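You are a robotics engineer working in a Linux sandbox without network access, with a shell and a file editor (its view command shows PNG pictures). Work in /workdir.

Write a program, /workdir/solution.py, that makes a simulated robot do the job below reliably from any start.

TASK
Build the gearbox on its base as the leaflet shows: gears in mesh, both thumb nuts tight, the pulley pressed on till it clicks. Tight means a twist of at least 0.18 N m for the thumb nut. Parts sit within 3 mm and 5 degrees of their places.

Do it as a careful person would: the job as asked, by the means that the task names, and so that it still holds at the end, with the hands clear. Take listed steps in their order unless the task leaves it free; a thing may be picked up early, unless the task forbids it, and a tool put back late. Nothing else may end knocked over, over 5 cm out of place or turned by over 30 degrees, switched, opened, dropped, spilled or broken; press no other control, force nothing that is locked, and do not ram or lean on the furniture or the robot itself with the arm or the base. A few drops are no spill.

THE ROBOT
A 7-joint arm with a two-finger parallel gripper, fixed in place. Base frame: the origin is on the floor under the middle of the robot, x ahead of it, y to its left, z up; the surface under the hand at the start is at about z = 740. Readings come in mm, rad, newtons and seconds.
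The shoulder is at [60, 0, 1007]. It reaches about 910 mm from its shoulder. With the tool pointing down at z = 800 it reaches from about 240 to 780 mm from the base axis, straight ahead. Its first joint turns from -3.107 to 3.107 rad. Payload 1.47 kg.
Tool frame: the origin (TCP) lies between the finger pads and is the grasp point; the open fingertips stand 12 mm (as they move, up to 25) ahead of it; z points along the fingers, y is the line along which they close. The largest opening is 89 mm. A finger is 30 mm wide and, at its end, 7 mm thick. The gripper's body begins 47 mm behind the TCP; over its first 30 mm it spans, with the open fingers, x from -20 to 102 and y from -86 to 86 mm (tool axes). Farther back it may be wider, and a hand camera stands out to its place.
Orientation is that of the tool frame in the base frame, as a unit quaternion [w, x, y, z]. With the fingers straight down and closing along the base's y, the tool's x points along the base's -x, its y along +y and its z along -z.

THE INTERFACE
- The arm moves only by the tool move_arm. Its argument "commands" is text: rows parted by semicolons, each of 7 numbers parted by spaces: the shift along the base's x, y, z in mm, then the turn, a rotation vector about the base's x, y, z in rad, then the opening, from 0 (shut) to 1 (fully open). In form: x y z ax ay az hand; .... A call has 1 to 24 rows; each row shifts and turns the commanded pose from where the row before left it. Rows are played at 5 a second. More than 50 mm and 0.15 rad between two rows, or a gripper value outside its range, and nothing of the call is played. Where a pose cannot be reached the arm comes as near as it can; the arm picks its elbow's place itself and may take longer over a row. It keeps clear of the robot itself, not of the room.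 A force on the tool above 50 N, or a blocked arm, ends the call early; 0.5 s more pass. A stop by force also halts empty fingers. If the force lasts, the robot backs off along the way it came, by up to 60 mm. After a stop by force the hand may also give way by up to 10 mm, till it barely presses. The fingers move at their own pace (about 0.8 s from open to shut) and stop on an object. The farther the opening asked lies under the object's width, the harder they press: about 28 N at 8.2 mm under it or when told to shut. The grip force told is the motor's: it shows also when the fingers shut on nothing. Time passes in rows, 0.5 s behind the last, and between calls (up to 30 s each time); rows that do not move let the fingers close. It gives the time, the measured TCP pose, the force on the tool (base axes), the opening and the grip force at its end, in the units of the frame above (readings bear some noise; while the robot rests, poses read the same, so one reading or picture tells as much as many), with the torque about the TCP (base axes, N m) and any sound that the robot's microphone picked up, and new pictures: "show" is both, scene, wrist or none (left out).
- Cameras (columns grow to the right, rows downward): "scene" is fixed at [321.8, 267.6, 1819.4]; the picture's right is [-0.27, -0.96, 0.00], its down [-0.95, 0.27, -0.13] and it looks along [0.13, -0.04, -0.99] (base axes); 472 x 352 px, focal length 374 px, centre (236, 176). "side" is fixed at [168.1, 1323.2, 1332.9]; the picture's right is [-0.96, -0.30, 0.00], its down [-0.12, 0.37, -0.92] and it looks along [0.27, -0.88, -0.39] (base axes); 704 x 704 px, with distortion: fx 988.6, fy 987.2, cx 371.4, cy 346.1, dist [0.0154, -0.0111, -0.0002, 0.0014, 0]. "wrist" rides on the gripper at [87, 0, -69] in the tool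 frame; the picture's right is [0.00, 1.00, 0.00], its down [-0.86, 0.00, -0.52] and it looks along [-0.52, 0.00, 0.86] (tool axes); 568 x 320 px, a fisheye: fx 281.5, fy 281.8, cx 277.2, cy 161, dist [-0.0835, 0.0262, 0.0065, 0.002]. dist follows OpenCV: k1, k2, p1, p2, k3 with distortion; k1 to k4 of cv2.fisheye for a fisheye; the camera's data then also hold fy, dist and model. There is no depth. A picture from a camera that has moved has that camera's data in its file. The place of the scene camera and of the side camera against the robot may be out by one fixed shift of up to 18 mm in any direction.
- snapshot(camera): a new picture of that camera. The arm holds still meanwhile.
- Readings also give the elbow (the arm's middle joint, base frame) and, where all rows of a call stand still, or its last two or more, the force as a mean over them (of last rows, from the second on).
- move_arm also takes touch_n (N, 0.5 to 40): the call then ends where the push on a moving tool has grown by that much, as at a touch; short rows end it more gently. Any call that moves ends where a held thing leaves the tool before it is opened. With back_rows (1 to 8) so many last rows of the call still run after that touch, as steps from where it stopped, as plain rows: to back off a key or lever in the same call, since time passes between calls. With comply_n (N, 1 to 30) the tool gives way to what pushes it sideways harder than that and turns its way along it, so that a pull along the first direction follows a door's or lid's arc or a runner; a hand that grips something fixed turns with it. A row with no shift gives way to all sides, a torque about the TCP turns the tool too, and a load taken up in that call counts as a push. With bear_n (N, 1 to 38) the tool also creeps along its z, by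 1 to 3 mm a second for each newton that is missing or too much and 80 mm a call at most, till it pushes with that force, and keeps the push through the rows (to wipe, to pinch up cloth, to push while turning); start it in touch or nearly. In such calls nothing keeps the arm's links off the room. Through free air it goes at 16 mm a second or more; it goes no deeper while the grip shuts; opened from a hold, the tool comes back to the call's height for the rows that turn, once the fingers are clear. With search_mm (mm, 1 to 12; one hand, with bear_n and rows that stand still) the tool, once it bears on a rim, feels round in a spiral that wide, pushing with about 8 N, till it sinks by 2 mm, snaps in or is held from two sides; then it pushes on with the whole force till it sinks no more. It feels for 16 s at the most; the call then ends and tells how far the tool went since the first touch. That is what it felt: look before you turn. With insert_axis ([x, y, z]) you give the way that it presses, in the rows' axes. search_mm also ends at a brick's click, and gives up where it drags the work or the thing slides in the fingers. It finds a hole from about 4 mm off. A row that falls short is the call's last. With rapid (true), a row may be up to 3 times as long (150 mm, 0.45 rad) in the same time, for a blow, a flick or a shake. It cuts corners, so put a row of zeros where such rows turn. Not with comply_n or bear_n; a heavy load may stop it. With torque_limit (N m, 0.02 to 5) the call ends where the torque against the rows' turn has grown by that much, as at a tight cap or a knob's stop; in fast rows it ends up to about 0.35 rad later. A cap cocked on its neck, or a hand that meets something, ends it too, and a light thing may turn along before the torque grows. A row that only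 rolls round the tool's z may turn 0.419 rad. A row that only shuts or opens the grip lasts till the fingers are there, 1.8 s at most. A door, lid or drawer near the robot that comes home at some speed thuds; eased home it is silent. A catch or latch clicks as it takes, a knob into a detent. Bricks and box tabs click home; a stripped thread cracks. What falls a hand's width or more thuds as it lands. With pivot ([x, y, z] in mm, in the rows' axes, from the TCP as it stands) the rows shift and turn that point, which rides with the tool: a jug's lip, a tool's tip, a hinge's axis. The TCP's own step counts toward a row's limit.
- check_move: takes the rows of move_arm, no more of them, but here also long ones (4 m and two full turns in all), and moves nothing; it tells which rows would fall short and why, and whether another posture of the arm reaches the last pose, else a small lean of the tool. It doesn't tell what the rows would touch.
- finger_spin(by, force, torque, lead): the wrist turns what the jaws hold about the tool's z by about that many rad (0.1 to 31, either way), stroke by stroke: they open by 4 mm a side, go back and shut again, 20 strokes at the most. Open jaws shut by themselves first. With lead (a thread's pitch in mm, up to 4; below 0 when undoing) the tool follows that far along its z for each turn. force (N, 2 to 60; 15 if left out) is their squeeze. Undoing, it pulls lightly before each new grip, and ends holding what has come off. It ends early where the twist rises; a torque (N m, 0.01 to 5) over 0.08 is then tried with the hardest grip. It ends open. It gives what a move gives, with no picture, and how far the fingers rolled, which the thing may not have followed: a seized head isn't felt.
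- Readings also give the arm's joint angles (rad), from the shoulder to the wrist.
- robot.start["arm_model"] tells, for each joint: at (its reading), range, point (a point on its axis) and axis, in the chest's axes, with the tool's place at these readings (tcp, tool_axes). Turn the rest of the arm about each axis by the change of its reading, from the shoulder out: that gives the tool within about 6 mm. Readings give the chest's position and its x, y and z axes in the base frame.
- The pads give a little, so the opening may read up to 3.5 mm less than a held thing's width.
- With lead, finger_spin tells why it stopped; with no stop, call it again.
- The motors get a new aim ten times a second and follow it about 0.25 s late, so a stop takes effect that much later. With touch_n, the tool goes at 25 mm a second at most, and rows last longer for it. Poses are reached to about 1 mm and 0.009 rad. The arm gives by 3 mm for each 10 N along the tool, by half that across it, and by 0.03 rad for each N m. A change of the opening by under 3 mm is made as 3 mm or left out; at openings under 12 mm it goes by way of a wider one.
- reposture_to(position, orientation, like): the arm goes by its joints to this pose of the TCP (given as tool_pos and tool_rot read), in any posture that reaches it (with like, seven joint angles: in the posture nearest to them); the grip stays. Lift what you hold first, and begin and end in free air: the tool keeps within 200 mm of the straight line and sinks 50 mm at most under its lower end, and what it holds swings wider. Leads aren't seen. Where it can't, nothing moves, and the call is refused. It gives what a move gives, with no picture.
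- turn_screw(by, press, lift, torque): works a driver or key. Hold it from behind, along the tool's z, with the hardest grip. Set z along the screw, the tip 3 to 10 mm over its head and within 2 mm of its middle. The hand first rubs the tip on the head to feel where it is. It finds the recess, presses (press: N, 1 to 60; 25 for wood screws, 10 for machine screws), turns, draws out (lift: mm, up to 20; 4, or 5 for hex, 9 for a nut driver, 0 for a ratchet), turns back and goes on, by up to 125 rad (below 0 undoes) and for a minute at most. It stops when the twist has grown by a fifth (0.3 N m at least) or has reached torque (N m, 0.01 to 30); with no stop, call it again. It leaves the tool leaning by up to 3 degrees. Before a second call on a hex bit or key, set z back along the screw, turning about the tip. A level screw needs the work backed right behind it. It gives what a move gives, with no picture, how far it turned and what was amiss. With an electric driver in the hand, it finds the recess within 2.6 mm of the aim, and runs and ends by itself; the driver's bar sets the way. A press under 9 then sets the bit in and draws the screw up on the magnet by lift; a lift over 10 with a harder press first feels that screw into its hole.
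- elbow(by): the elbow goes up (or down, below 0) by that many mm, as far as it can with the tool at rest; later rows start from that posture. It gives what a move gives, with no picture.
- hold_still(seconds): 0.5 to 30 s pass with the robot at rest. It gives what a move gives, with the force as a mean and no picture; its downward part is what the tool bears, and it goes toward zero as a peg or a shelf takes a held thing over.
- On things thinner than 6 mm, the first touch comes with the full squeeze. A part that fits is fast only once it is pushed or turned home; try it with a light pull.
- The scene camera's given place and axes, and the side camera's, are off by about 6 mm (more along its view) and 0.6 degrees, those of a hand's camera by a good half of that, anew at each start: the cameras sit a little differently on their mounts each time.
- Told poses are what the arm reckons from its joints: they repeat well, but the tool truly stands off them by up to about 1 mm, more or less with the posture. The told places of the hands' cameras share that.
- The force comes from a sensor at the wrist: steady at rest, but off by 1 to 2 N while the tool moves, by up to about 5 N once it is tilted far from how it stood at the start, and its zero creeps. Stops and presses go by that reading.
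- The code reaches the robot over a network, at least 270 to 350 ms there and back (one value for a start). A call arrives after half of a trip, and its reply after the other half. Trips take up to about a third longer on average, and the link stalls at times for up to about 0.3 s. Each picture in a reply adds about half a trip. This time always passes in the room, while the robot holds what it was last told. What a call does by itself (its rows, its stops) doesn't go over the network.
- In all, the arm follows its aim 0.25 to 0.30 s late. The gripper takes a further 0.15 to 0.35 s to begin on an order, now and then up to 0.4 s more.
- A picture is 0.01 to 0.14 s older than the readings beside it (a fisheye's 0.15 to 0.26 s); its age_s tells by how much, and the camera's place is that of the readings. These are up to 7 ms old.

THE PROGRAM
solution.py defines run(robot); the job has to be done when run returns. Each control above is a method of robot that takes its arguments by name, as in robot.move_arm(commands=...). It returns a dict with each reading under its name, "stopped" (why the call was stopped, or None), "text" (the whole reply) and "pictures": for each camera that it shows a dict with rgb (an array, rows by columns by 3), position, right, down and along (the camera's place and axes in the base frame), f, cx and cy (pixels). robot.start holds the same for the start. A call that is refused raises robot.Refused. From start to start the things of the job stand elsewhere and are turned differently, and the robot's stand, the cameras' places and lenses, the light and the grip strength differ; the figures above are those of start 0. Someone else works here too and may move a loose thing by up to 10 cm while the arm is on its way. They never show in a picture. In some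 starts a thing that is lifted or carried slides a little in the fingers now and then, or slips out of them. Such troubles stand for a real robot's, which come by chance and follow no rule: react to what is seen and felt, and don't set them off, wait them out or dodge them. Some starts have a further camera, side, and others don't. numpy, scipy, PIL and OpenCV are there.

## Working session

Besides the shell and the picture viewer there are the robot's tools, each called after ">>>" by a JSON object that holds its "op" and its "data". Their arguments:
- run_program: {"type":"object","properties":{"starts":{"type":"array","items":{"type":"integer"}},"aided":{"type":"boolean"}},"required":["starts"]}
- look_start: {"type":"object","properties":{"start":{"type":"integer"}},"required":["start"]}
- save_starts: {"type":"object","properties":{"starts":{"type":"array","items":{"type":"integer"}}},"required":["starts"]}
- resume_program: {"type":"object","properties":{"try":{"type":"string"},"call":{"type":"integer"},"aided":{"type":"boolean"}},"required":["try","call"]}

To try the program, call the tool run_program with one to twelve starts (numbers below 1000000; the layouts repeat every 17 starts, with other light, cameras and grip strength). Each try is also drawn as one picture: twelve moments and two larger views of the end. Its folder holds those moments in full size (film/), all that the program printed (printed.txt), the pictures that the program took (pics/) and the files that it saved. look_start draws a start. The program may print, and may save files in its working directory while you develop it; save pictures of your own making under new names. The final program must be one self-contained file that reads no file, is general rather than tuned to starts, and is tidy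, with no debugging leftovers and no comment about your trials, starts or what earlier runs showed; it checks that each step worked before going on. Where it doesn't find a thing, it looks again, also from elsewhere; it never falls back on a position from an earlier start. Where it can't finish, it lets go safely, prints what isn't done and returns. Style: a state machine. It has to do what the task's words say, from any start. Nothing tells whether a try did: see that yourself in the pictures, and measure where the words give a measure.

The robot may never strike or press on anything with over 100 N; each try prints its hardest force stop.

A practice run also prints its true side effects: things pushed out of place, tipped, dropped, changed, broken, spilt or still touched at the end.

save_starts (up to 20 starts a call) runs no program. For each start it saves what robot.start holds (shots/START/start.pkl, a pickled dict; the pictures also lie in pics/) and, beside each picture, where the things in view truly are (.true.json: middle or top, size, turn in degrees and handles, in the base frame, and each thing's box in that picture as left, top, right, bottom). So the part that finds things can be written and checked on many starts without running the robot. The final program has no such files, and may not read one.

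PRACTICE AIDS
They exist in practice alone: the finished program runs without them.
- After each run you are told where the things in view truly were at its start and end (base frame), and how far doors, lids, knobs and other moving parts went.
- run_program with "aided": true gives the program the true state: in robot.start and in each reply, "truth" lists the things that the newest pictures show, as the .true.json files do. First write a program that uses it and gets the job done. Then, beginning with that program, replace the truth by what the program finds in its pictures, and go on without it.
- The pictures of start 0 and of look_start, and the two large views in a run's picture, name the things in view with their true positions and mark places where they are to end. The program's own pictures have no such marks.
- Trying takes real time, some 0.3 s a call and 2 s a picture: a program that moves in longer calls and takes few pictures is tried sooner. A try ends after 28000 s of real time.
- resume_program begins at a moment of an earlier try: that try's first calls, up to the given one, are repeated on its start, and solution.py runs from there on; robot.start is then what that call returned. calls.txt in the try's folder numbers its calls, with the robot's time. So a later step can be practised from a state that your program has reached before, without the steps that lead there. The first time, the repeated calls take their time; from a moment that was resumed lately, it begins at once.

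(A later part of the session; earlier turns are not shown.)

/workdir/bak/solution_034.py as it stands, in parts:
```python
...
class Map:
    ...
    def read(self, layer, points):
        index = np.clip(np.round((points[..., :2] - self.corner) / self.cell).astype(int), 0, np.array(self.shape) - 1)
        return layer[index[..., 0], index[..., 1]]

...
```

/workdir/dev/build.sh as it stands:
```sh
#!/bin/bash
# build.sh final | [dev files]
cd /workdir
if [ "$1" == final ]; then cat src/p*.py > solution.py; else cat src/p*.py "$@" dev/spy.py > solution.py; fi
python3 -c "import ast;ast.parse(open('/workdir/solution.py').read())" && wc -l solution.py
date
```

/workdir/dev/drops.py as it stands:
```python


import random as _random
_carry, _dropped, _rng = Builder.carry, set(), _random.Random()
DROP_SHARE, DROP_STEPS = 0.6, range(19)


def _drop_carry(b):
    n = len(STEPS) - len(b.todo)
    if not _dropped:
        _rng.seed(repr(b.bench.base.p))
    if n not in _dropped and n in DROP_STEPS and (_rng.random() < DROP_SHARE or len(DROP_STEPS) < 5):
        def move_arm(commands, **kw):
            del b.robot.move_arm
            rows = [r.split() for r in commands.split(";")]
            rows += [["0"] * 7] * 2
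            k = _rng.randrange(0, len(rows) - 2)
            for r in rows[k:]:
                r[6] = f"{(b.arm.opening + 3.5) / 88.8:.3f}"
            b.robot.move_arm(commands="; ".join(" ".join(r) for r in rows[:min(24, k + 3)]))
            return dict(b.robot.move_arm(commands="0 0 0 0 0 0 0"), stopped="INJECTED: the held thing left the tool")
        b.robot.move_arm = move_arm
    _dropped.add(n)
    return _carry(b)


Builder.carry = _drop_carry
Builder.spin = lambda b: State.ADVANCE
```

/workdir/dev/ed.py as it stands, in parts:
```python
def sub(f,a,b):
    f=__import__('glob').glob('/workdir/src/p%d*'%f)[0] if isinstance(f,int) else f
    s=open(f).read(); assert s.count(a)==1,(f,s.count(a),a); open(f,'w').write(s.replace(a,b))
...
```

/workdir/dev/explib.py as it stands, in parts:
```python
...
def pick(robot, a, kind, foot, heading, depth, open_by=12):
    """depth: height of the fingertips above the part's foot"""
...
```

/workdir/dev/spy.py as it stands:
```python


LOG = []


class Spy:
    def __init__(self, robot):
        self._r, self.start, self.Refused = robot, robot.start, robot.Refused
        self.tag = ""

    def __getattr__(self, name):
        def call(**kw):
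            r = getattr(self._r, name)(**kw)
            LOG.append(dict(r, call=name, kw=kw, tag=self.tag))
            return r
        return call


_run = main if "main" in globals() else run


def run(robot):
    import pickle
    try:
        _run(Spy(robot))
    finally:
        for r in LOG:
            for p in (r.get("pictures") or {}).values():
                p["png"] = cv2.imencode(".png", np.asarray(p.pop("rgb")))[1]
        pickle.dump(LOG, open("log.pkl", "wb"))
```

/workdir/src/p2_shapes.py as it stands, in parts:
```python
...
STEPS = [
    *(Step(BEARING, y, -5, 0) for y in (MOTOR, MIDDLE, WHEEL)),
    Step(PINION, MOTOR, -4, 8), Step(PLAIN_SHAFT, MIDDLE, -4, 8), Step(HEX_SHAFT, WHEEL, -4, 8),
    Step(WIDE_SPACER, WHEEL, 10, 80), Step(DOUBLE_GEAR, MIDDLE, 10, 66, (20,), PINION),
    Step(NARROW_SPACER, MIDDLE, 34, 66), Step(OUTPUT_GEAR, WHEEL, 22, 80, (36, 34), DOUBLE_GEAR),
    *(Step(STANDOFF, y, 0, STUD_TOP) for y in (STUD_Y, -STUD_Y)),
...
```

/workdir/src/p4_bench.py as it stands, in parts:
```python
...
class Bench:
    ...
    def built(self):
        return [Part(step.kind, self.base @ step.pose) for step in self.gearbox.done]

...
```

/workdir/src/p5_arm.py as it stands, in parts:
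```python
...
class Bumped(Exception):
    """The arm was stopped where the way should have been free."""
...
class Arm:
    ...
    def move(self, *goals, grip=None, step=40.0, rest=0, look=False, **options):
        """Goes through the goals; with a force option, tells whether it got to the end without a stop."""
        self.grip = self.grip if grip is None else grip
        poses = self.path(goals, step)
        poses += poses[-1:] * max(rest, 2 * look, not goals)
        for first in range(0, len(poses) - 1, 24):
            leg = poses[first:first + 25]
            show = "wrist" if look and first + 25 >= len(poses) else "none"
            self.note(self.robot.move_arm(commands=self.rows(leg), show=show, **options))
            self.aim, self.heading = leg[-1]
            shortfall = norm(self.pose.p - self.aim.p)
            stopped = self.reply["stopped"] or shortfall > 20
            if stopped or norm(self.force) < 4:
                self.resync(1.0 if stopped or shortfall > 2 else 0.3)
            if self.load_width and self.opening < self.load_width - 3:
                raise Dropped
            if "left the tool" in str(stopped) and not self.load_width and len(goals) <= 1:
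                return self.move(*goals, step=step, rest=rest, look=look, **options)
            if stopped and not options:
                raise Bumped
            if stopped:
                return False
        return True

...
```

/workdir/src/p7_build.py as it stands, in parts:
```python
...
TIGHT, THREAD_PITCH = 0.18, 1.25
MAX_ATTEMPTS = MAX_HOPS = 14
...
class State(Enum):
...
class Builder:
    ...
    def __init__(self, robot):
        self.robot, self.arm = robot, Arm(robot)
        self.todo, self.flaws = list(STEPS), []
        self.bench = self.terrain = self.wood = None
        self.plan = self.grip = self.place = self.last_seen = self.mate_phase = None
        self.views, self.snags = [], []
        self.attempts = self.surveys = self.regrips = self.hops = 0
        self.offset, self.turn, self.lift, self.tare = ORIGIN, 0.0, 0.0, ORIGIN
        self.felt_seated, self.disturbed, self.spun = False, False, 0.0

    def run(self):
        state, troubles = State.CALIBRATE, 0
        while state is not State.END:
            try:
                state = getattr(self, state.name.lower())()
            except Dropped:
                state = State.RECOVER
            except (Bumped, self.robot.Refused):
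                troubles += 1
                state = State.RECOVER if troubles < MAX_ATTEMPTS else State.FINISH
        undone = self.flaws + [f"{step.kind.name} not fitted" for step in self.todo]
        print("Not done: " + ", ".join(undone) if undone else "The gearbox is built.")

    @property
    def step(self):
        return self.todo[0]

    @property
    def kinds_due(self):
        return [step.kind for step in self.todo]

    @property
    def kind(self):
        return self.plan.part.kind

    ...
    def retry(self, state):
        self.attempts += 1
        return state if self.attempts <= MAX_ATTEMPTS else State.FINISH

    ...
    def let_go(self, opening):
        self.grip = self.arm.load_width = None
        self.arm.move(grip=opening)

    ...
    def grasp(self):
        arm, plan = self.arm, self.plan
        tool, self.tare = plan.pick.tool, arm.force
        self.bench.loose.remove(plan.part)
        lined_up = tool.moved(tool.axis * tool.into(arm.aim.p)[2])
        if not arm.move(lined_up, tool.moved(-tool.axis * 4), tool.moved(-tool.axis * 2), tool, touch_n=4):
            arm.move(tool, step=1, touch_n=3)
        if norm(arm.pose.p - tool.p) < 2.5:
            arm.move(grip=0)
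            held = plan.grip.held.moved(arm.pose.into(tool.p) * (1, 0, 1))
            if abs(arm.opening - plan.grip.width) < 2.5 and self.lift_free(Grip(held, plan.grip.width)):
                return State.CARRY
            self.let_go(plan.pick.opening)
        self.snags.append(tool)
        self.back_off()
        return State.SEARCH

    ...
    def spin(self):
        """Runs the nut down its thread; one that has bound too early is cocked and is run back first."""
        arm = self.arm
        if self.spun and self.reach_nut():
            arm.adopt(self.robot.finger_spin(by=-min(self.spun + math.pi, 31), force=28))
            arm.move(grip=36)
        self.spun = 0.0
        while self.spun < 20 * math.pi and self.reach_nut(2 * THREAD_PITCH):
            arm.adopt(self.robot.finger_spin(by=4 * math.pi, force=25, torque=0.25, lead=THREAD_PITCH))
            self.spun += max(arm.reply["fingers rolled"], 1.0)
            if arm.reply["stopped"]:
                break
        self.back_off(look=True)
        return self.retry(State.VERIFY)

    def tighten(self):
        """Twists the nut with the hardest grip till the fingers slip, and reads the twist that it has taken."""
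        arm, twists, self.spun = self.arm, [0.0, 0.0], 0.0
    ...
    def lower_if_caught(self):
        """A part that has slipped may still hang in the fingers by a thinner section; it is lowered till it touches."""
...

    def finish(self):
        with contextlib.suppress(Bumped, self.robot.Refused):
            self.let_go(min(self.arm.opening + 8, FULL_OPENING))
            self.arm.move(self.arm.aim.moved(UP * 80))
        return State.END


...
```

View /workdir/view/a.png

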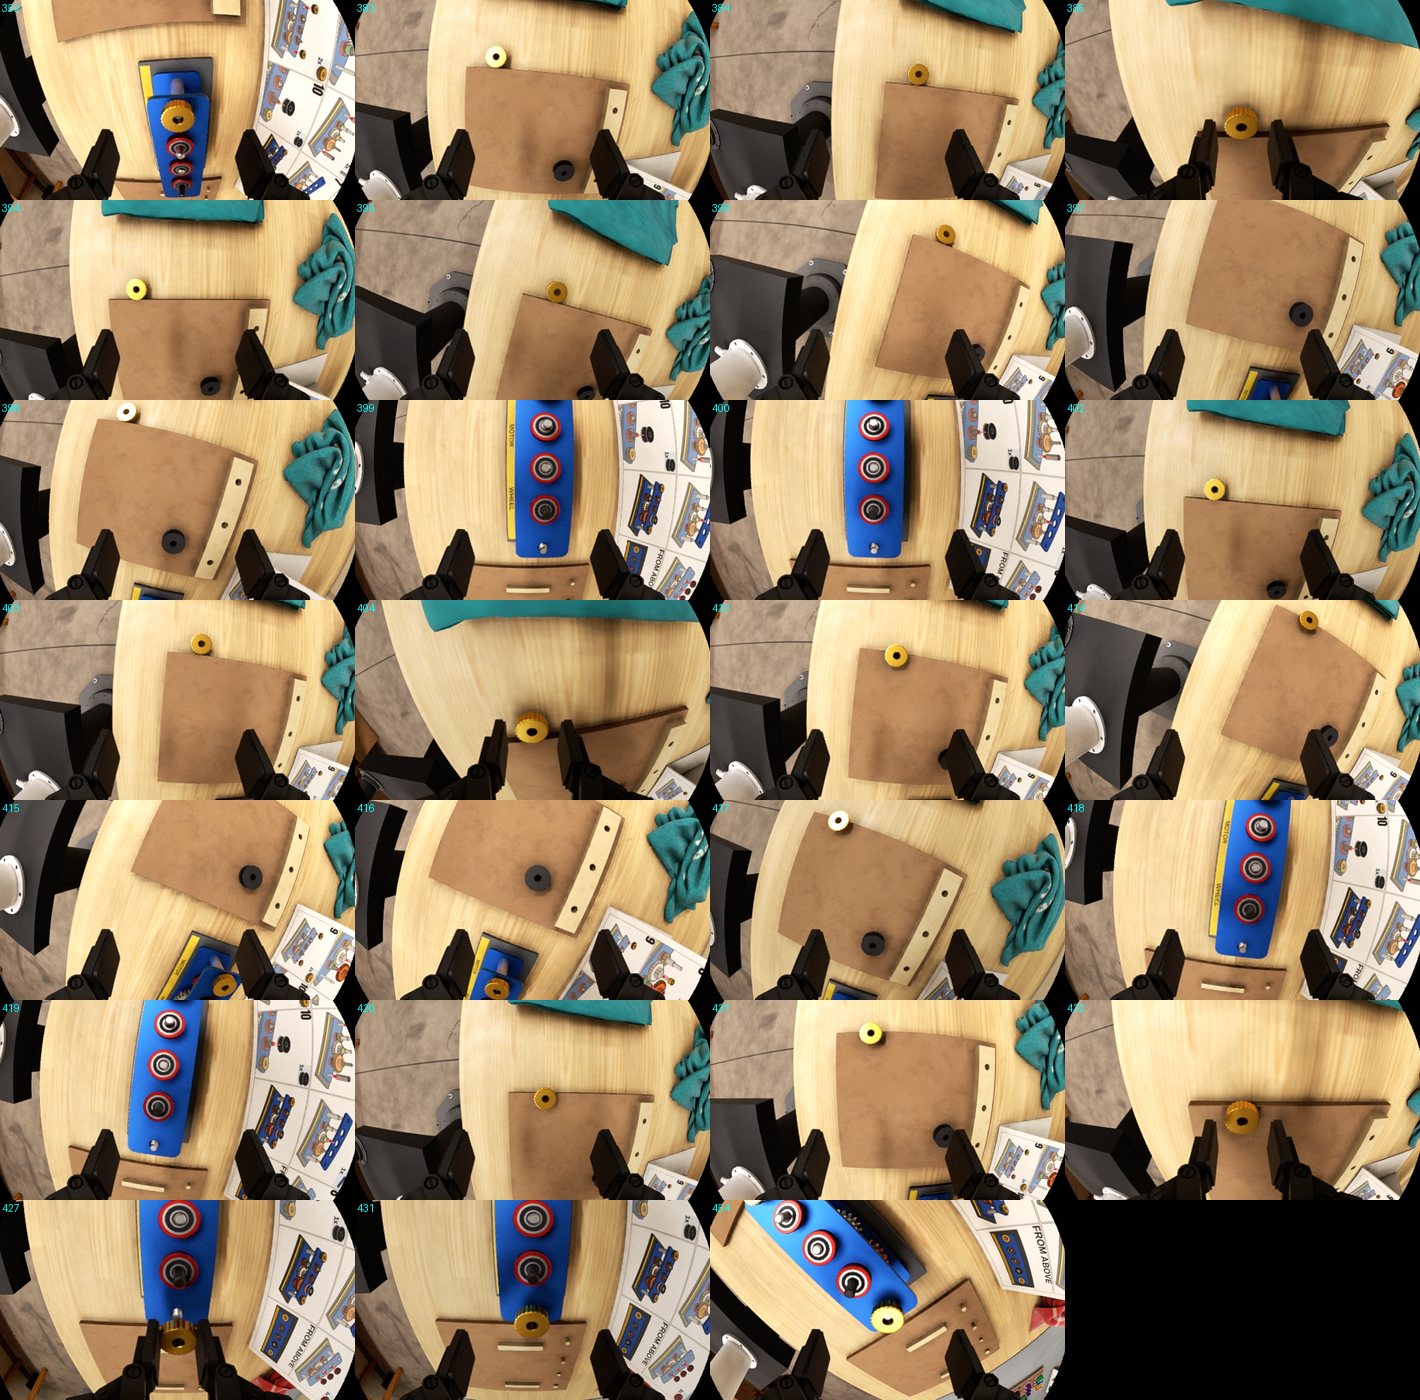

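```bash
cd /workdir && export OMP_NUM_THREADS=1 OPENBLAS_NUM_THREADS=1 && cat dev/ed.py && cat > dev/e40.py <<'E'
from ed import *
sub(7, '''        self.todo, self.flaws = list(STEPS), []
''', '''        self.todo, self.flaws, self.mishaps, self.twists = list(STEPS), [], [], []
''')
sub(7, '''            except Dropped:
                state = State.RECOVER
            except (Bumped, self.robot.Refused):
                troubles += 1
                state = State.RECOVER if troubles < MAX_ATTEMPTS else State.FINISH
        undone = self.flaws + [f"{step.kind.name} not fitted" for step in self.todo]
        print("Not done: " + ", ".join(undone) if undone else "The gearbox is built.")
''', '''            except Dropped:
                self.mishaps.append(f"{self.kind.name} slipped out")
                state = State.RECOVER
            except (Bumped, self.robot.Refused) as trouble:
                self.mishaps.append(f"move cut short ({trouble})")
                troubles += 1
                state = State.RECOVER if troubles < MAX_ATTEMPTS else State.FINISH
        self.report()

    def report(self):
        if undone := self.flaws + [f"{step.kind.name} not fitted" for step in self.todo]:
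            print(f"Not done: {', '.join(undone)}.")
        else:
            print(f"The gearbox is built: the nuts took {min(self.twists):.2f} and {max(self.twists):.2f} N m, and the pulley clicked.")
        if self.mishaps:
            print(f"On the way: {', '.join(self.mishaps)}.")
''')
sub(7, '''            self.let_go(plan.pick.opening)
        self.snags.append(tool)
''', '''            self.let_go(plan.pick.opening)
        self.mishaps.append(f"{self.kind.name} not gripped")
        self.snags.append(tool)
''')
sub(7, '''            return self.retry(State.VERIFY)
        if twists[-2] < TIGHT:
''', '''            return self.retry(State.VERIFY)
        self.twists.append(twists[-2])
        if twists[-2] < TIGHT:
''')
sub(7, '''    def finish(self):
        with contextlib.suppress(Bumped, self.robot.Refused):
''', '''    def finish(self):
        """Lowers whatever is still held till it rests, lets go and takes the hand clear."""
        with contextlib.suppress(Bumped, self.robot.Refused):
            if self.grip:
                self.lower_if_caught()
''')
sub(5, '''            stopped = self.reply["stopped"] or shortfall > 20
''', '''            stopped = self.reply["stopped"] or ("out of reach" if shortfall > 20 else "")
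''')
sub(5, '''"left the tool" in str(stopped)''', '''"left the tool" in stopped''')
sub(5, '''                raise Bumped
''', '''                raise Bumped(stopped)
''')
E
cd dev && python3 e40.py && cd .. && cat src/p4_bench.py src/p6_plan.py
```

```text
def sub(f,a,b):
    f=__import__('glob').glob('/workdir/src/p%d*'%f)[0] if isinstance(f,int) else f
    s=open(f).read(); assert s.count(a)==1,(f,s.count(a),a); open(f,'w').write(s.replace(a,b))
def between(f,a,b,new):
    f=__import__('glob').glob('/workdir/src/p%d*'%f)[0]
    s=open(f).read(); assert s.count(a)==1,(f,s.count(a),a); i=s.index(a); j=s.index(b,i+1) if b else len(s); open(f,'w').write(s[:i]+new+s[j:])


# ---------------------------------------------------------------- what is known of the bench

class Terrain:
    """The height of everything on the bench, also grown sideways by several margins."""

    def __init__(self, area, ground, solids):
        self.area, self.heights = area, np.full(area.shape, TABLE_Z, np.float32)
        for solid in sorted(solids, key=lambda points: points[:, 2].max()):
            area.cover(self.heights, solid, solid[:, 2].max())
        self.heights = np.maximum(self.heights, ground)
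        self.grown = {}

    def gaps(self, points, margin):
        """How far each point is above the highest thing within `margin` of it."""
        if margin not in self.grown:
            self.grown[margin] = cv2.dilate(self.heights, disc(margin))
        return points[..., 2] - self.area.read(self.grown[margin], points)


class Bench:
    """The gearbox, the loose parts and the things that the hand has to keep off."""

    def __init__(self, base):
        self.base, self.gearbox = base, Gearbox()
        self.loose = []
        self.area = Map(base.p, 420, 700, 1.0)
        self.ground = np.full(self.area.shape, TABLE_Z, np.float32)
        self.boards, self.hints, self.cloths, self.leaflet = [], [], [], None

    @property
    def built(self):
        return [Part(step.kind, self.base @ step.pose) for step in self.gearbox.done]

    @property
    def strays(self):
        return [part for part in self.loose if self.over_base(part.skin, 5)]

    def lost_step(self, views):
        """A step whose part no longer shows at the top of its stack; the studs and the plate keep theirs safe."""
        done = self.gearbox.done
        tops = {step.y: step for step in done if abs(step.y) < STUD_Y and all(other.kind is not PLATE for other in done)}
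        return next((step for step in tops.values() if fit_part(step.kind, self.base @ step.pose, views, TUMBLING).score < FAINT), None)

    def terrain(self, without=None):
        solids = self.boards + self.cloths + [self.base.out(solid) for solid in self.gearbox.solids]
        return Terrain(self.area, self.ground, solids + [s for part in self.loose if part is not without for s in part.solids])

    def over_base(self, points, margin):
        return np.any(np.all(abs(self.base.into(points))[..., :2] < vec(28, 93) + margin, -1))

    def levels_at(self, spot):
        """The heights that a part may rest at: the gearbox has ledges all the way up."""
        return np.r_[LEVELS, self.base.p[2] + np.arange(9, 82, 9)] if self.over_base(spot, 25) else LEVELS

    def is_covered(self, part):
        top = part.skin[:, 2].max()
        return any(np.any((norm((other.skin - part.centre)[:, :2]) < min(part.kind.radius, 28)) & (other.skin[:, 2] > top - 2))
                   for other in self.loose if other is not part and other.centre[2] > part.centre[2])

    def hide_foreground(self, views, part):
        """Blanks out the parts that stand on a line of sight to this one."""
        for view in views:
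            sight = part.centre + np.outer(np.arange(10, 120, 3), unit(view.camera.p - part.centre))
            view.hide([solid for other in self.loose + self.built if other is not part and norm(other.skin[:, None] - sight).min() < 5
                       for solid in other.solids], grow=2)

    def roomy_spots(self, terrain):
        """Two spots of bare bench amid the kit that have much room around them."""
        amid = np.zeros(self.area.shape, np.uint8)
        self.area.cover(amid, np.vstack(self.boards + [part.skin for part in self.loose] + [self.base.out(circle(110, 0)[0])]), 1)
        room = amid * cv2.distanceTransform((terrain.heights < TABLE_Z + 1).view(np.uint8), cv2.DIST_L2, 3)
        cells = grid(np.arange(-200, 151, 10), np.arange(-400, 401, 10), [0]) + (*self.base.p[:2], TABLE_Z)
        merit = np.minimum(self.area.read(room, cells), 70) - 0.1 * norm(cells - self.base.out((-60, 0, 0)))
        first = cells[merit.argmax()]
        return first, cells[np.argmax(merit - 100 * (norm(cells - first) < 60))]

    def chart(self, views):
        """Finds the boards, the leaflet and the cloths in views of the whole bench."""
        self.chart_boards(views)
        self.chart_leaflet(views)
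        area = Map(self.base.p, 420, 700, 4.0)
        cloth = area.share(views, "red", TABLE_Z) + area.share(views, "teal", TABLE_Z) > 0.4
        cloth = cv2.morphologyEx(cloth.astype(np.uint8), cv2.MORPH_CLOSE, disc(2))
        self.cloths = [np.vstack([np.c_[patch[:, 0, ::-1] * area.cell + area.corner, np.full(len(patch), TABLE_Z + z)] for z in (0, 40)])
                       for patch in patches_of(cv2.dilate(cv2.erode(cloth, disc(7)), disc(9)))]

    def chart_leaflet(self, views):
        """The leaflet stands behind the base and leans back."""
        area = Map(self.base.p + 200 * X, 200, 400, 4.0)
        paper = area.share(views, "steel", TABLE_Z) - area.share(views, "bench", TABLE_Z)
        pose, contrast = area.match([(paper, 0, 60, -210, 210)], np.arange(-30, 30, 1.0) * DEG, TABLE_Z)
        if contrast > 0.25:
            self.leaflet = pose
            for x in np.arange(-11, 400):
                strip = pose.out(grid((x, x + 3), (-221, 221), [0]))
                self.area.cover(self.ground, strip, TABLE_Z + min(math.tan(LEAFLET_SLOPE + DEG) * (x + 12), 285))

    def chart_boards(self, views):
        self.boards, self.hints = [], []
        area = Map(self.base.p, 250, 560, 4.0)
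        brown, brown_higher = (area.share(views, "board", TABLE_Z + z) - area.share(views, "bench", TABLE_Z + z) for z in (BOARD_HEIGHT, 23))
        for _ in range(2):
            pose, contrast = area.match([(brown, -120, 120, -100, 100)], np.arange(-45, 45, 2) * DEG, TABLE_Z + BOARD_HEIGHT)
            if contrast < 0.6:
                return
            near, shifts = nearest_views(views, pose.p, 6), grid(np.arange(-40, 41, 2), np.arange(-40, 41, 2), [0])
            pose, _ = max((sweep(BOARD, pose.moved(turn=UP * turn * DEG), near, shifts) for turn in range(-5, 6)), key=lambda fit: fit[1])
            pose, _ = fit_pose(BOARD, pose, near, SLIDING)
            area.cover(brown, pose.out(BOARD.slab * 1.1), -1)
            racked = area.read(brown_higher, pose.out(grid((85, 99), np.arange(-80, 81, 5), [0]))).mean() < 0.1
            self.boards += [pose.out(solid) for solid in [BOARD.slab] + (BOARD.rack if racked else BOARD.rails)]
            for peg, place in () if racked else BOARD.pegs:
                found, _ = sweep(peg, pose @ place, best_views(views, pose.out(place.p)), shifts[norm(shifts) < 25] / 2)
                self.boards += Part(peg, found).solids
            self.hints += list(pose.out(BOARD.rack_holes if racked else BOARD.standoff_pegs))

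    def explain_known(self, views, parts):
        for solid, colour in self.gearbox.coloured:
            explain(views, [self.base.out(solid)], colour)
        for part in parts + self.built:
            explain(views, part.solids, part.kind.colour, small=part.kind.radius < 20)
        explain(views, [pose.out(hole) for pose in [self.base] + [p.pose for p in parts if p.kind is PLATE] for hole in HOLES], "black")
        explain(views, self.cloths, "green")
        if self.leaflet:
            tiles = grid(np.arange(0, 300, 50), np.arange(-212, 212, 53), [0])
            explain(views, [self.leaflet.out((tile + grid((0, 50), (0, 53), [0])) @ rot(Y * LEAFLET_SLOPE)) for tile in tiles], "green")

    def hide_lookalikes(self, views, kinds):
        """Blanks out the known things that could pass for a shaft or a standoff, if one of these is looked for."""
        if any(map(is_rod, kinds)):
            known = [solid for part in self.built + self.loose if part.kind is BEARING or is_slender(part.kind) for solid in part.solids]
            for view in views:
                view.hide(known + [self.base.out(stud) for stud in self.gearbox.studs], grow=2)

    def missing(self, kinds):
        return list((Counter(kinds) - Counter(part.kind for part in self.loose)).elements())

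    def take_stock(self, views, kinds, centre, half_x, half_y, least):
        """Checks the loose parts around the centre and looks for those of `kinds` that are missing."""
        for part in [part for part in self.loose if np.all(abs(part.centre - centre)[:2] < (half_x - 15, half_y - 15))]:
            if refine(part.kind, part.pose, best_views(views, part.centre)).score < max(LIKELY, 0.7 * part.score):
                self.loose.remove(part)
        self.explain_known(views, self.loose)
        self.hide_lookalikes(views, self.missing(kinds))
        area, hints = Map(centre, half_x, half_y, 3.0), [hint for hint in self.hints if not any(part.contains(hint) for part in self.loose)]
        clear = self.area.read(self.ground, area.xy) < TABLE_Z + 20
        nooks = list(self.base.out(self.gearbox.dark_ledge))
        for part in find_parts(views, area, clear, self.missing(kinds), self.built + self.loose, hints, nooks, self.levels_at, least):
            off_the_board = min((part.centre - solid.mean(0) for solid in self.boards), key=norm, default=UP)
            self.loose.append(facing(part, off_the_board))


# ---------------------------------------------------------------- planning grips and ways

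VIEW_HEIGHT = 235.0
SPINS = np.array([rot(UP * angle * DEG) for angle in range(0, 360, 10)])
PICK_ROOMS = ((5.0, 5, 0.0), (3.0, 3, 0.8), (2.0, 1, 3.0))  # play inside the fingers, margin around them, cost
PLACE_ROOMS = ((4.0, 4, 0.0), (2.5, 2, 0.8))
GRAZE = 2.7  # for a part that has fallen over, the fingertips may give up their clearance over the bench


def box_skin(box, spacing):
    points = grid(*(np.linspace(low, high, 1 + math.ceil((high - low) / s)) for low, high, s in zip(*box, spacing)))
    return points[np.any((points == box[0]) | (points == box[1]), 1)]


BODY = np.vstack([box_skin(box, (13, 13, 25)) for box in (
    ((-25, -52, -83), (25, 52, -47)), ((-37, -52, -152), (37, 52, -83)), ((-55, -18, -119), (-37, 18, -83)),
    ((75, -13, -100), (108, 13, -68)), ((37, -6, -122), (75, 6, -92)))]
    + [circle(radius, z, spacing=14)[0] for radius, z in ((53, -175), (60, -200), (75, -230), (75, -260), (75, -290))])


@lru_cache(maxsize=64)
def finger_points(opening):
    boxes = finger_boxes(opening)
    points = np.vstack([box_skin(box, (5.4, 7, 10)) for box in boxes[:2]] + [box_skin(box, (10, 9, 16)) for box in boxes[2:]])
    return np.vstack([points, points * (1, -1, 1)])


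def carried(points, p, R):
    return p[..., None, :] + points @ np.swapaxes(R, -1, -2)


def headroom(terrain, p, R, opening, margin):
    """How far tool poses could sink before the hand comes too close to something."""
    fingers, body = carried(finger_points(opening), p, R), carried(BODY, p, R)
    return np.minimum(terrain.gaps(fingers, margin).min(-1) - 1.2, terrain.gaps(body, 8).min(-1) - 4)


@dataclass(eq=False)
class Grip:
    """A way to hold a part: its pose in the tool frame and its width between the pads."""
    held: Frame
    width: float
    cost: float = 0.0


@dataclass(eq=False)
class Goal:
    """A pose that a part has or is to have; the hand may be kept up to `drop` above it."""
    pose: Frame
    easy_tilt: float
    rooms: tuple = PLACE_ROOMS
    cost: float = 0.0
    drop: float = 0.0
    final: bool = False
    snags: tuple = ()  # tool poses that have failed

    @cached_property
    def spins(self):
        """The pose's axes at all turns about the part's own axis, beginning with its y axis level."""
        return rot(UP * bearing_of(self.pose.axis)) @ rot(Y * self.pose.tilt) @ SPINS

    def tilt_cost(self, tilt):
        return tilt / self.easy_tilt * (0.4 + 0.8 * tilt / self.easy_tilt)


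@dataclass(eq=False)
class Reach:
    """A tool pose that has a gripped part at a goal, and the opening that there is room for."""
    goal: Goal
    tool: Frame
    opening: float
    drop: float
    cost: float


def contact(band, held, width):
    """The points, 0.5 mm apart, where a band's axis runs between the pads well clear of their edges."""
    line = held.out(grid((-2, 2), [0], np.arange(band.low + 0.25, band.high, 0.5))).reshape(2, -1, 3)
    return line.mean(0)[np.all((abs(line[..., 0]) < 15) & (abs(tip_reach(width) - 18 - line[..., 2]) < 18), 0)]


@lru_cache(maxsize=None)
def grips_for(kind):
    """The firm grips on a part's bands, with the fingers at any slant to its axis, and from end to end."""
    grips = {}
    slants = [sign * s * DEG for s in (0, 10, 20, 30, 45, 60, 75, 90, 105, 120, 135, 150, 165, 180) for sign in (1, -1)]
    for band in (b for b in kind.bands if b.high - b.low >= 6):
        width, length = 2 * band.radius, band.high - band.low
        wider = kind.skin[(norm(kind.skin[:, :2]) > band.radius + 0.3) & (kind is not PLATE)]
        anchors = np.linspace(band.low + 3, band.high - 3, math.ceil(length / 7))
        for slant, anchor, x, depth in itertools.product(slants, anchors, (0, -6, 6, -11, 11, -14, 14), (1.5, 3, 4.5, 6, 9)):
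            R = rot(Y * (math.pi + slant))
            held = Frame(vec(x, 0, tip_reach(width) - depth) - anchor * R[:, 2], R)
            line, others = contact(band, held, width), held.out(wider)
            fouled = np.any((abs(others[:, 1]) > band.radius) & (abs(others[:, 0]) < 17.5) & (others[:, 2] < tip_reach(width) + 1.2))
            if len(line) >= 7 and not fouled and held.out(kind.skin)[:, 2].min() > -30:
                cost = 16 / min(len(line), 44) + 0.7 * (line[:, 0].mean() / 10) ** 2 + 0.3 / (tip_reach(width) - line[:, 2].min())
                grips[(round(slant / DEG) % 360, *np.round(held.p))] = Grip(held, width, cost)
    if kind is PLATE:
        return [Grip(grip.held @ Frame(ORIGIN, across), grip.width, grip.cost) for grip in grips.values() for across in SPINS[9::18]]
    endwise = (Frame(vec(x, kind.height / 2, tip_reach(kind.height) - 2.5), rot(X * math.pi / 2)) for x in (0, -10, 10, -14, 14))
    return list(grips.values()) + [Grip(held, kind.height, 4 + (held.p[0] / 14) ** 8) for held in endwise]


def best_reach(kind, grip, goal, terrain, limit=math.inf):
    """The cheapest turn about the part's axis that has the hand clear of everything; None if over the limit."""
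    R = (goal.pose.R[None] if kind is PLATE else goal.spins) @ grip.held.R.T
    p = goal.pose.p - R @ grip.held.p
    tilt, roll = np.arccos(np.clip(-R[:, 2, 2], -1, 1)), np.arcsin(np.clip(R[:, 2, 1], -1, 1))
    cost = goal.cost + np.where(tilt < 70 * DEG, goal.tilt_cost(tilt) + (roll / 0.45) ** 2, math.inf) + 0.02 * (1 - R[:, 1, 0])
    if goal.final:
        cost += 0.6 * (R[:, :, 1] @ goal.pose.R[:, 1]) ** 2
    for snag in goal.snags:
        cost += 2.5 * np.exp(-(norm(p - snag.p) / 30) ** 2 - (norm(np.cross(R[:, :, 1], snag.R[:, 1])) / 0.35) ** 2
                             - (norm(R[:, :, 2] - snag.axis) / 0.7) ** 2)
    if cost.min() < limit:
        cost += strain(p, R)
        if goal.rooms is PICK_ROOMS:
            cost += 9 * (terrain.gaps(carried(finger_points(round(grip.width)), p, R), 2).min(-1) < -1)
    best = None
    for play, margin, squeeze in goal.rooms:
        turns = np.flatnonzero(cost + squeeze < limit)
        if len(turns):
            opening = min(grip.width + 2 * play, FULL_OPENING)
            spare = headroom(terrain, p[turns] + R[turns, :, 2] * max(0, tip_reach(grip.width) - tip_reach(opening)), R[turns], opening, margin)
            drop = np.maximum(-spare, 0)
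            tightness = 0.2 * np.sqrt(np.maximum(1.5 - spare, 0)) + 0.25 * np.clip(1 - spare / 14, 0, 1) + 0.7 * np.minimum(drop, 2 + drop / 5) * (not goal.final)
            total = np.where(drop <= goal.drop, cost[turns] + squeeze + tightness, math.inf)
            i = total.argmin()
            if total[i] < limit:
                best, limit = Reach(goal, Frame(p[turns[i]], R[turns[i]]), opening, drop[i], total[i]), total[i]
    return best


def best_place(kind, grip, goals, terrain, limit=math.inf):
    best = None
    for goal in goals:
        if least_cost(grip, goal) < limit:
            best = best_reach(kind, grip, goal, terrain, limit) or best
            limit = best.cost if best else limit
    return best


def least_cost(grip, goal):
    return goal.cost + goal.tilt_cost(abs(goal.pose.tilt + grip.held.tilt - math.pi))


@dataclass(eq=False)
class Plan:
    part: Part
    grip: Grip
    pick: Reach
    place: Reach
    cost: float


def plan_transfer(part, goals, terrain, snags, askew):
    """The cheapest way to pick the part up and bring it to one of the goals, or None; the fingers turn it by `askew` as they shut."""
    start = Goal(part.pose.moved(turn=UP * askew, pivot=part.centre), 35 * DEG, PICK_ROOMS, drop=GRAZE * (part.pose.tilt > 1), snags=snags)
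    best, limit = None, 45.0
    ranked = [(grip.cost + least_cost(grip, start), min(least_cost(grip, goal) for goal in goals), grip) for grip in grips_for(part.kind)]
    for before, after, grip in sorted(ranked, key=lambda entry: entry[0] + entry[1]):
        if before + after > limit - 0.05:
            break
        pick = best_reach(part.kind, grip, start, terrain, limit - grip.cost - after)
        place = pick and best_place(part.kind, grip, goals, terrain, limit - grip.cost - pick.cost)
        if place:
            limit = grip.cost + pick.cost + place.cost
            best = Plan(part, grip, pick, place, limit)
    return best


def raising_cost(part, terrain):
    """How awkward a lying part will be to take with the hand leaning so far that it can then be stood up."""
    R = np.array([tool_axes(bearing_of(-part.pose.axis), pitch * DEG) for pitch in (34, 49)])
    p = part.centre + 10 * UP + 15 * part.pose.axis - 23 * R[:, :, 2]
    return np.minimum(strain(p, R) + 3 * (headroom(terrain, p, R, 18, 5) < 0), 3).sum()


def resting_goals(kind, spots, terrain, reluctance):
    """Poses in which to leave a part at these spots for a better grip: the nearer to upright the better."""
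    toppling = math.atan2(kind.bands[0].radius, kind.middle[2])
    ways = [(0.0, 5.0, 0.0)] * (toppling > 0.2)  # tilt, cost, drop
    if kind is not PLATE:
        ways += [(min(0.55 * toppling, 0.5), 5.5, 0.0), (75 * DEG, 10.0, 14.0)] * (toppling > 0.5)
        ways += [(kind.lying_tilt, 11.0, 1.5 * GRAZE if is_slender(kind) else 14.0), (math.pi, 30.0, GRAZE)]
    goals = []
    for spot, (tilt, cost, drop) in itertools.product(spots, ways):
        for bearing in azimuth(spot) + vec(0, 45, -45, 82, -82, 135, -135, 180) * DEG if tilt % math.pi else [0]:
            pose = resting_pose(kind, spot, tilt, bearing)
            later = raising_cost(Part(kind, pose), terrain) if 1 < tilt < 2 else 0
            goals += both_ways(kind, Goal(pose, 45 * DEG, cost=reluctance * cost + later, drop=drop))
    return goals


def both_ways(kind, goal):
    """A tube will also do the other way up, though it is rather put the way that it stood."""
    reversible = kind.either_way and kind is not PLATE and goal.pose.tilt < 1.5
    return [goal] + [replace(goal, pose=upended(kind, goal.pose), cost=goal.cost + 12)] * reversible


def viewpoint(terrain, spot, heading):
    """A tool pose close to this heading with the camera over the spot, or as near to it as there is room."""
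    options = grid(np.arange(0, 301, 30), np.arange(-180, 180, 15) * DEG, vec(20, 35) * DEG)
    R = np.array([tool_axes(heading + turn, pitch) for _, turn, pitch in options])
    p = vec(*spot[:2], TABLE_Z + VIEW_HEIGHT) + np.outer(options[:, 0], unit(vec(480 - spot[0], -spot[1], 0))) - R @ NOMINAL_MOUNT.p
    cost = abs(options) @ (1 / 25, 1, 2) + strain(p, R) + 100 * (headroom(terrain, p, R, FULL_OPENING, 8) < 8)
    return Frame(p[cost.argmin()], R[cost.argmin()])


def way_over(terrain, arm, goal, cloud, floor):
    """Poses that take these points of the tool frame straight up, over everything and down to the goal."""
    level = [pose for pose, _ in arm.path([Frame(vec(*goal.p[:2], arm.aim.p[2]), goal.R)], 30)]
    points = np.array([pose.out(cloud) for pose in level])
    rise = np.maximum(15 - terrain.gaps(points, 20), floor - points[..., 2]).max(1)
    rise = np.maximum.reduce([rise, np.r_[0, rise[:-1]], np.r_[rise[1:], goal.p[2] - arm.aim.p[2]]])
    rise = np.minimum(np.maximum.accumulate(rise), np.maximum.accumulate(rise[::-1])[::-1])
    way = [pose.moved(UP * up) for pose, up in zip(level, rise)]
    return way[:1] * int(rise[0] > 5) + way + way[-1:] * int(way[-1].p[2] > goal.p[2] + 5) + [goal]
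```

```bash
cd /workdir && export OMP_NUM_THREADS=1 OPENBLAS_NUM_THREADS=1 && sed -i 's/^Builder.spin = lambda b: State.ADVANCE/Builder.spin = lambda b: b.twists.append(0.0) or State.ADVANCE/' dev/drops.py && python3 - <<'E'
s=open('/workdir/dev/spy.py').read()
s=s.replace('''            LOG.append(dict(r, call=name, kw=kw, tag=self.tag))
''','''            pics = {k: dict({a: b for a, b in p.items() if a != "rgb"}, png=cv2.imencode(".png", np.asarray(p["rgb"]))[1]) for k, p in (r.get("pictures") or {}).items()}
            LOG.append(dict(r, call=name, kw=kw, tag=self.tag, pictures=pics))
''').replace('''        for r in LOG:
            for p in (r.get("pictures") or {}).values():
                p["png"] = cv2.imencode(".png", np.asarray(p.pop("rgb")))[1]
''','')
open('/workdir/dev/spy.py','w').write(s)
E
dev/build.sh final && python3 dev/names.py | grep -v "unused local"; dev/build.sh dev/trace.py dev/drops.py
```

```text
2118 solution.py
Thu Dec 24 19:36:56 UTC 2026
unused globals ['run']
unread attrs set() uncalled {'search', 'survey', 'advance', 'measure', '__matmul__', 'recover', 'inspect', 'calibrate', 'set_down', 'review', '__init__', 'spin', 'carry', 'tighten', 'verify', 'hop', 'press', 'align', 'mesh', 'choose', 'release', 'finish', 'insert', 'approach', 'grasp'}
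2318 solution.py
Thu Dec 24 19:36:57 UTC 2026
```

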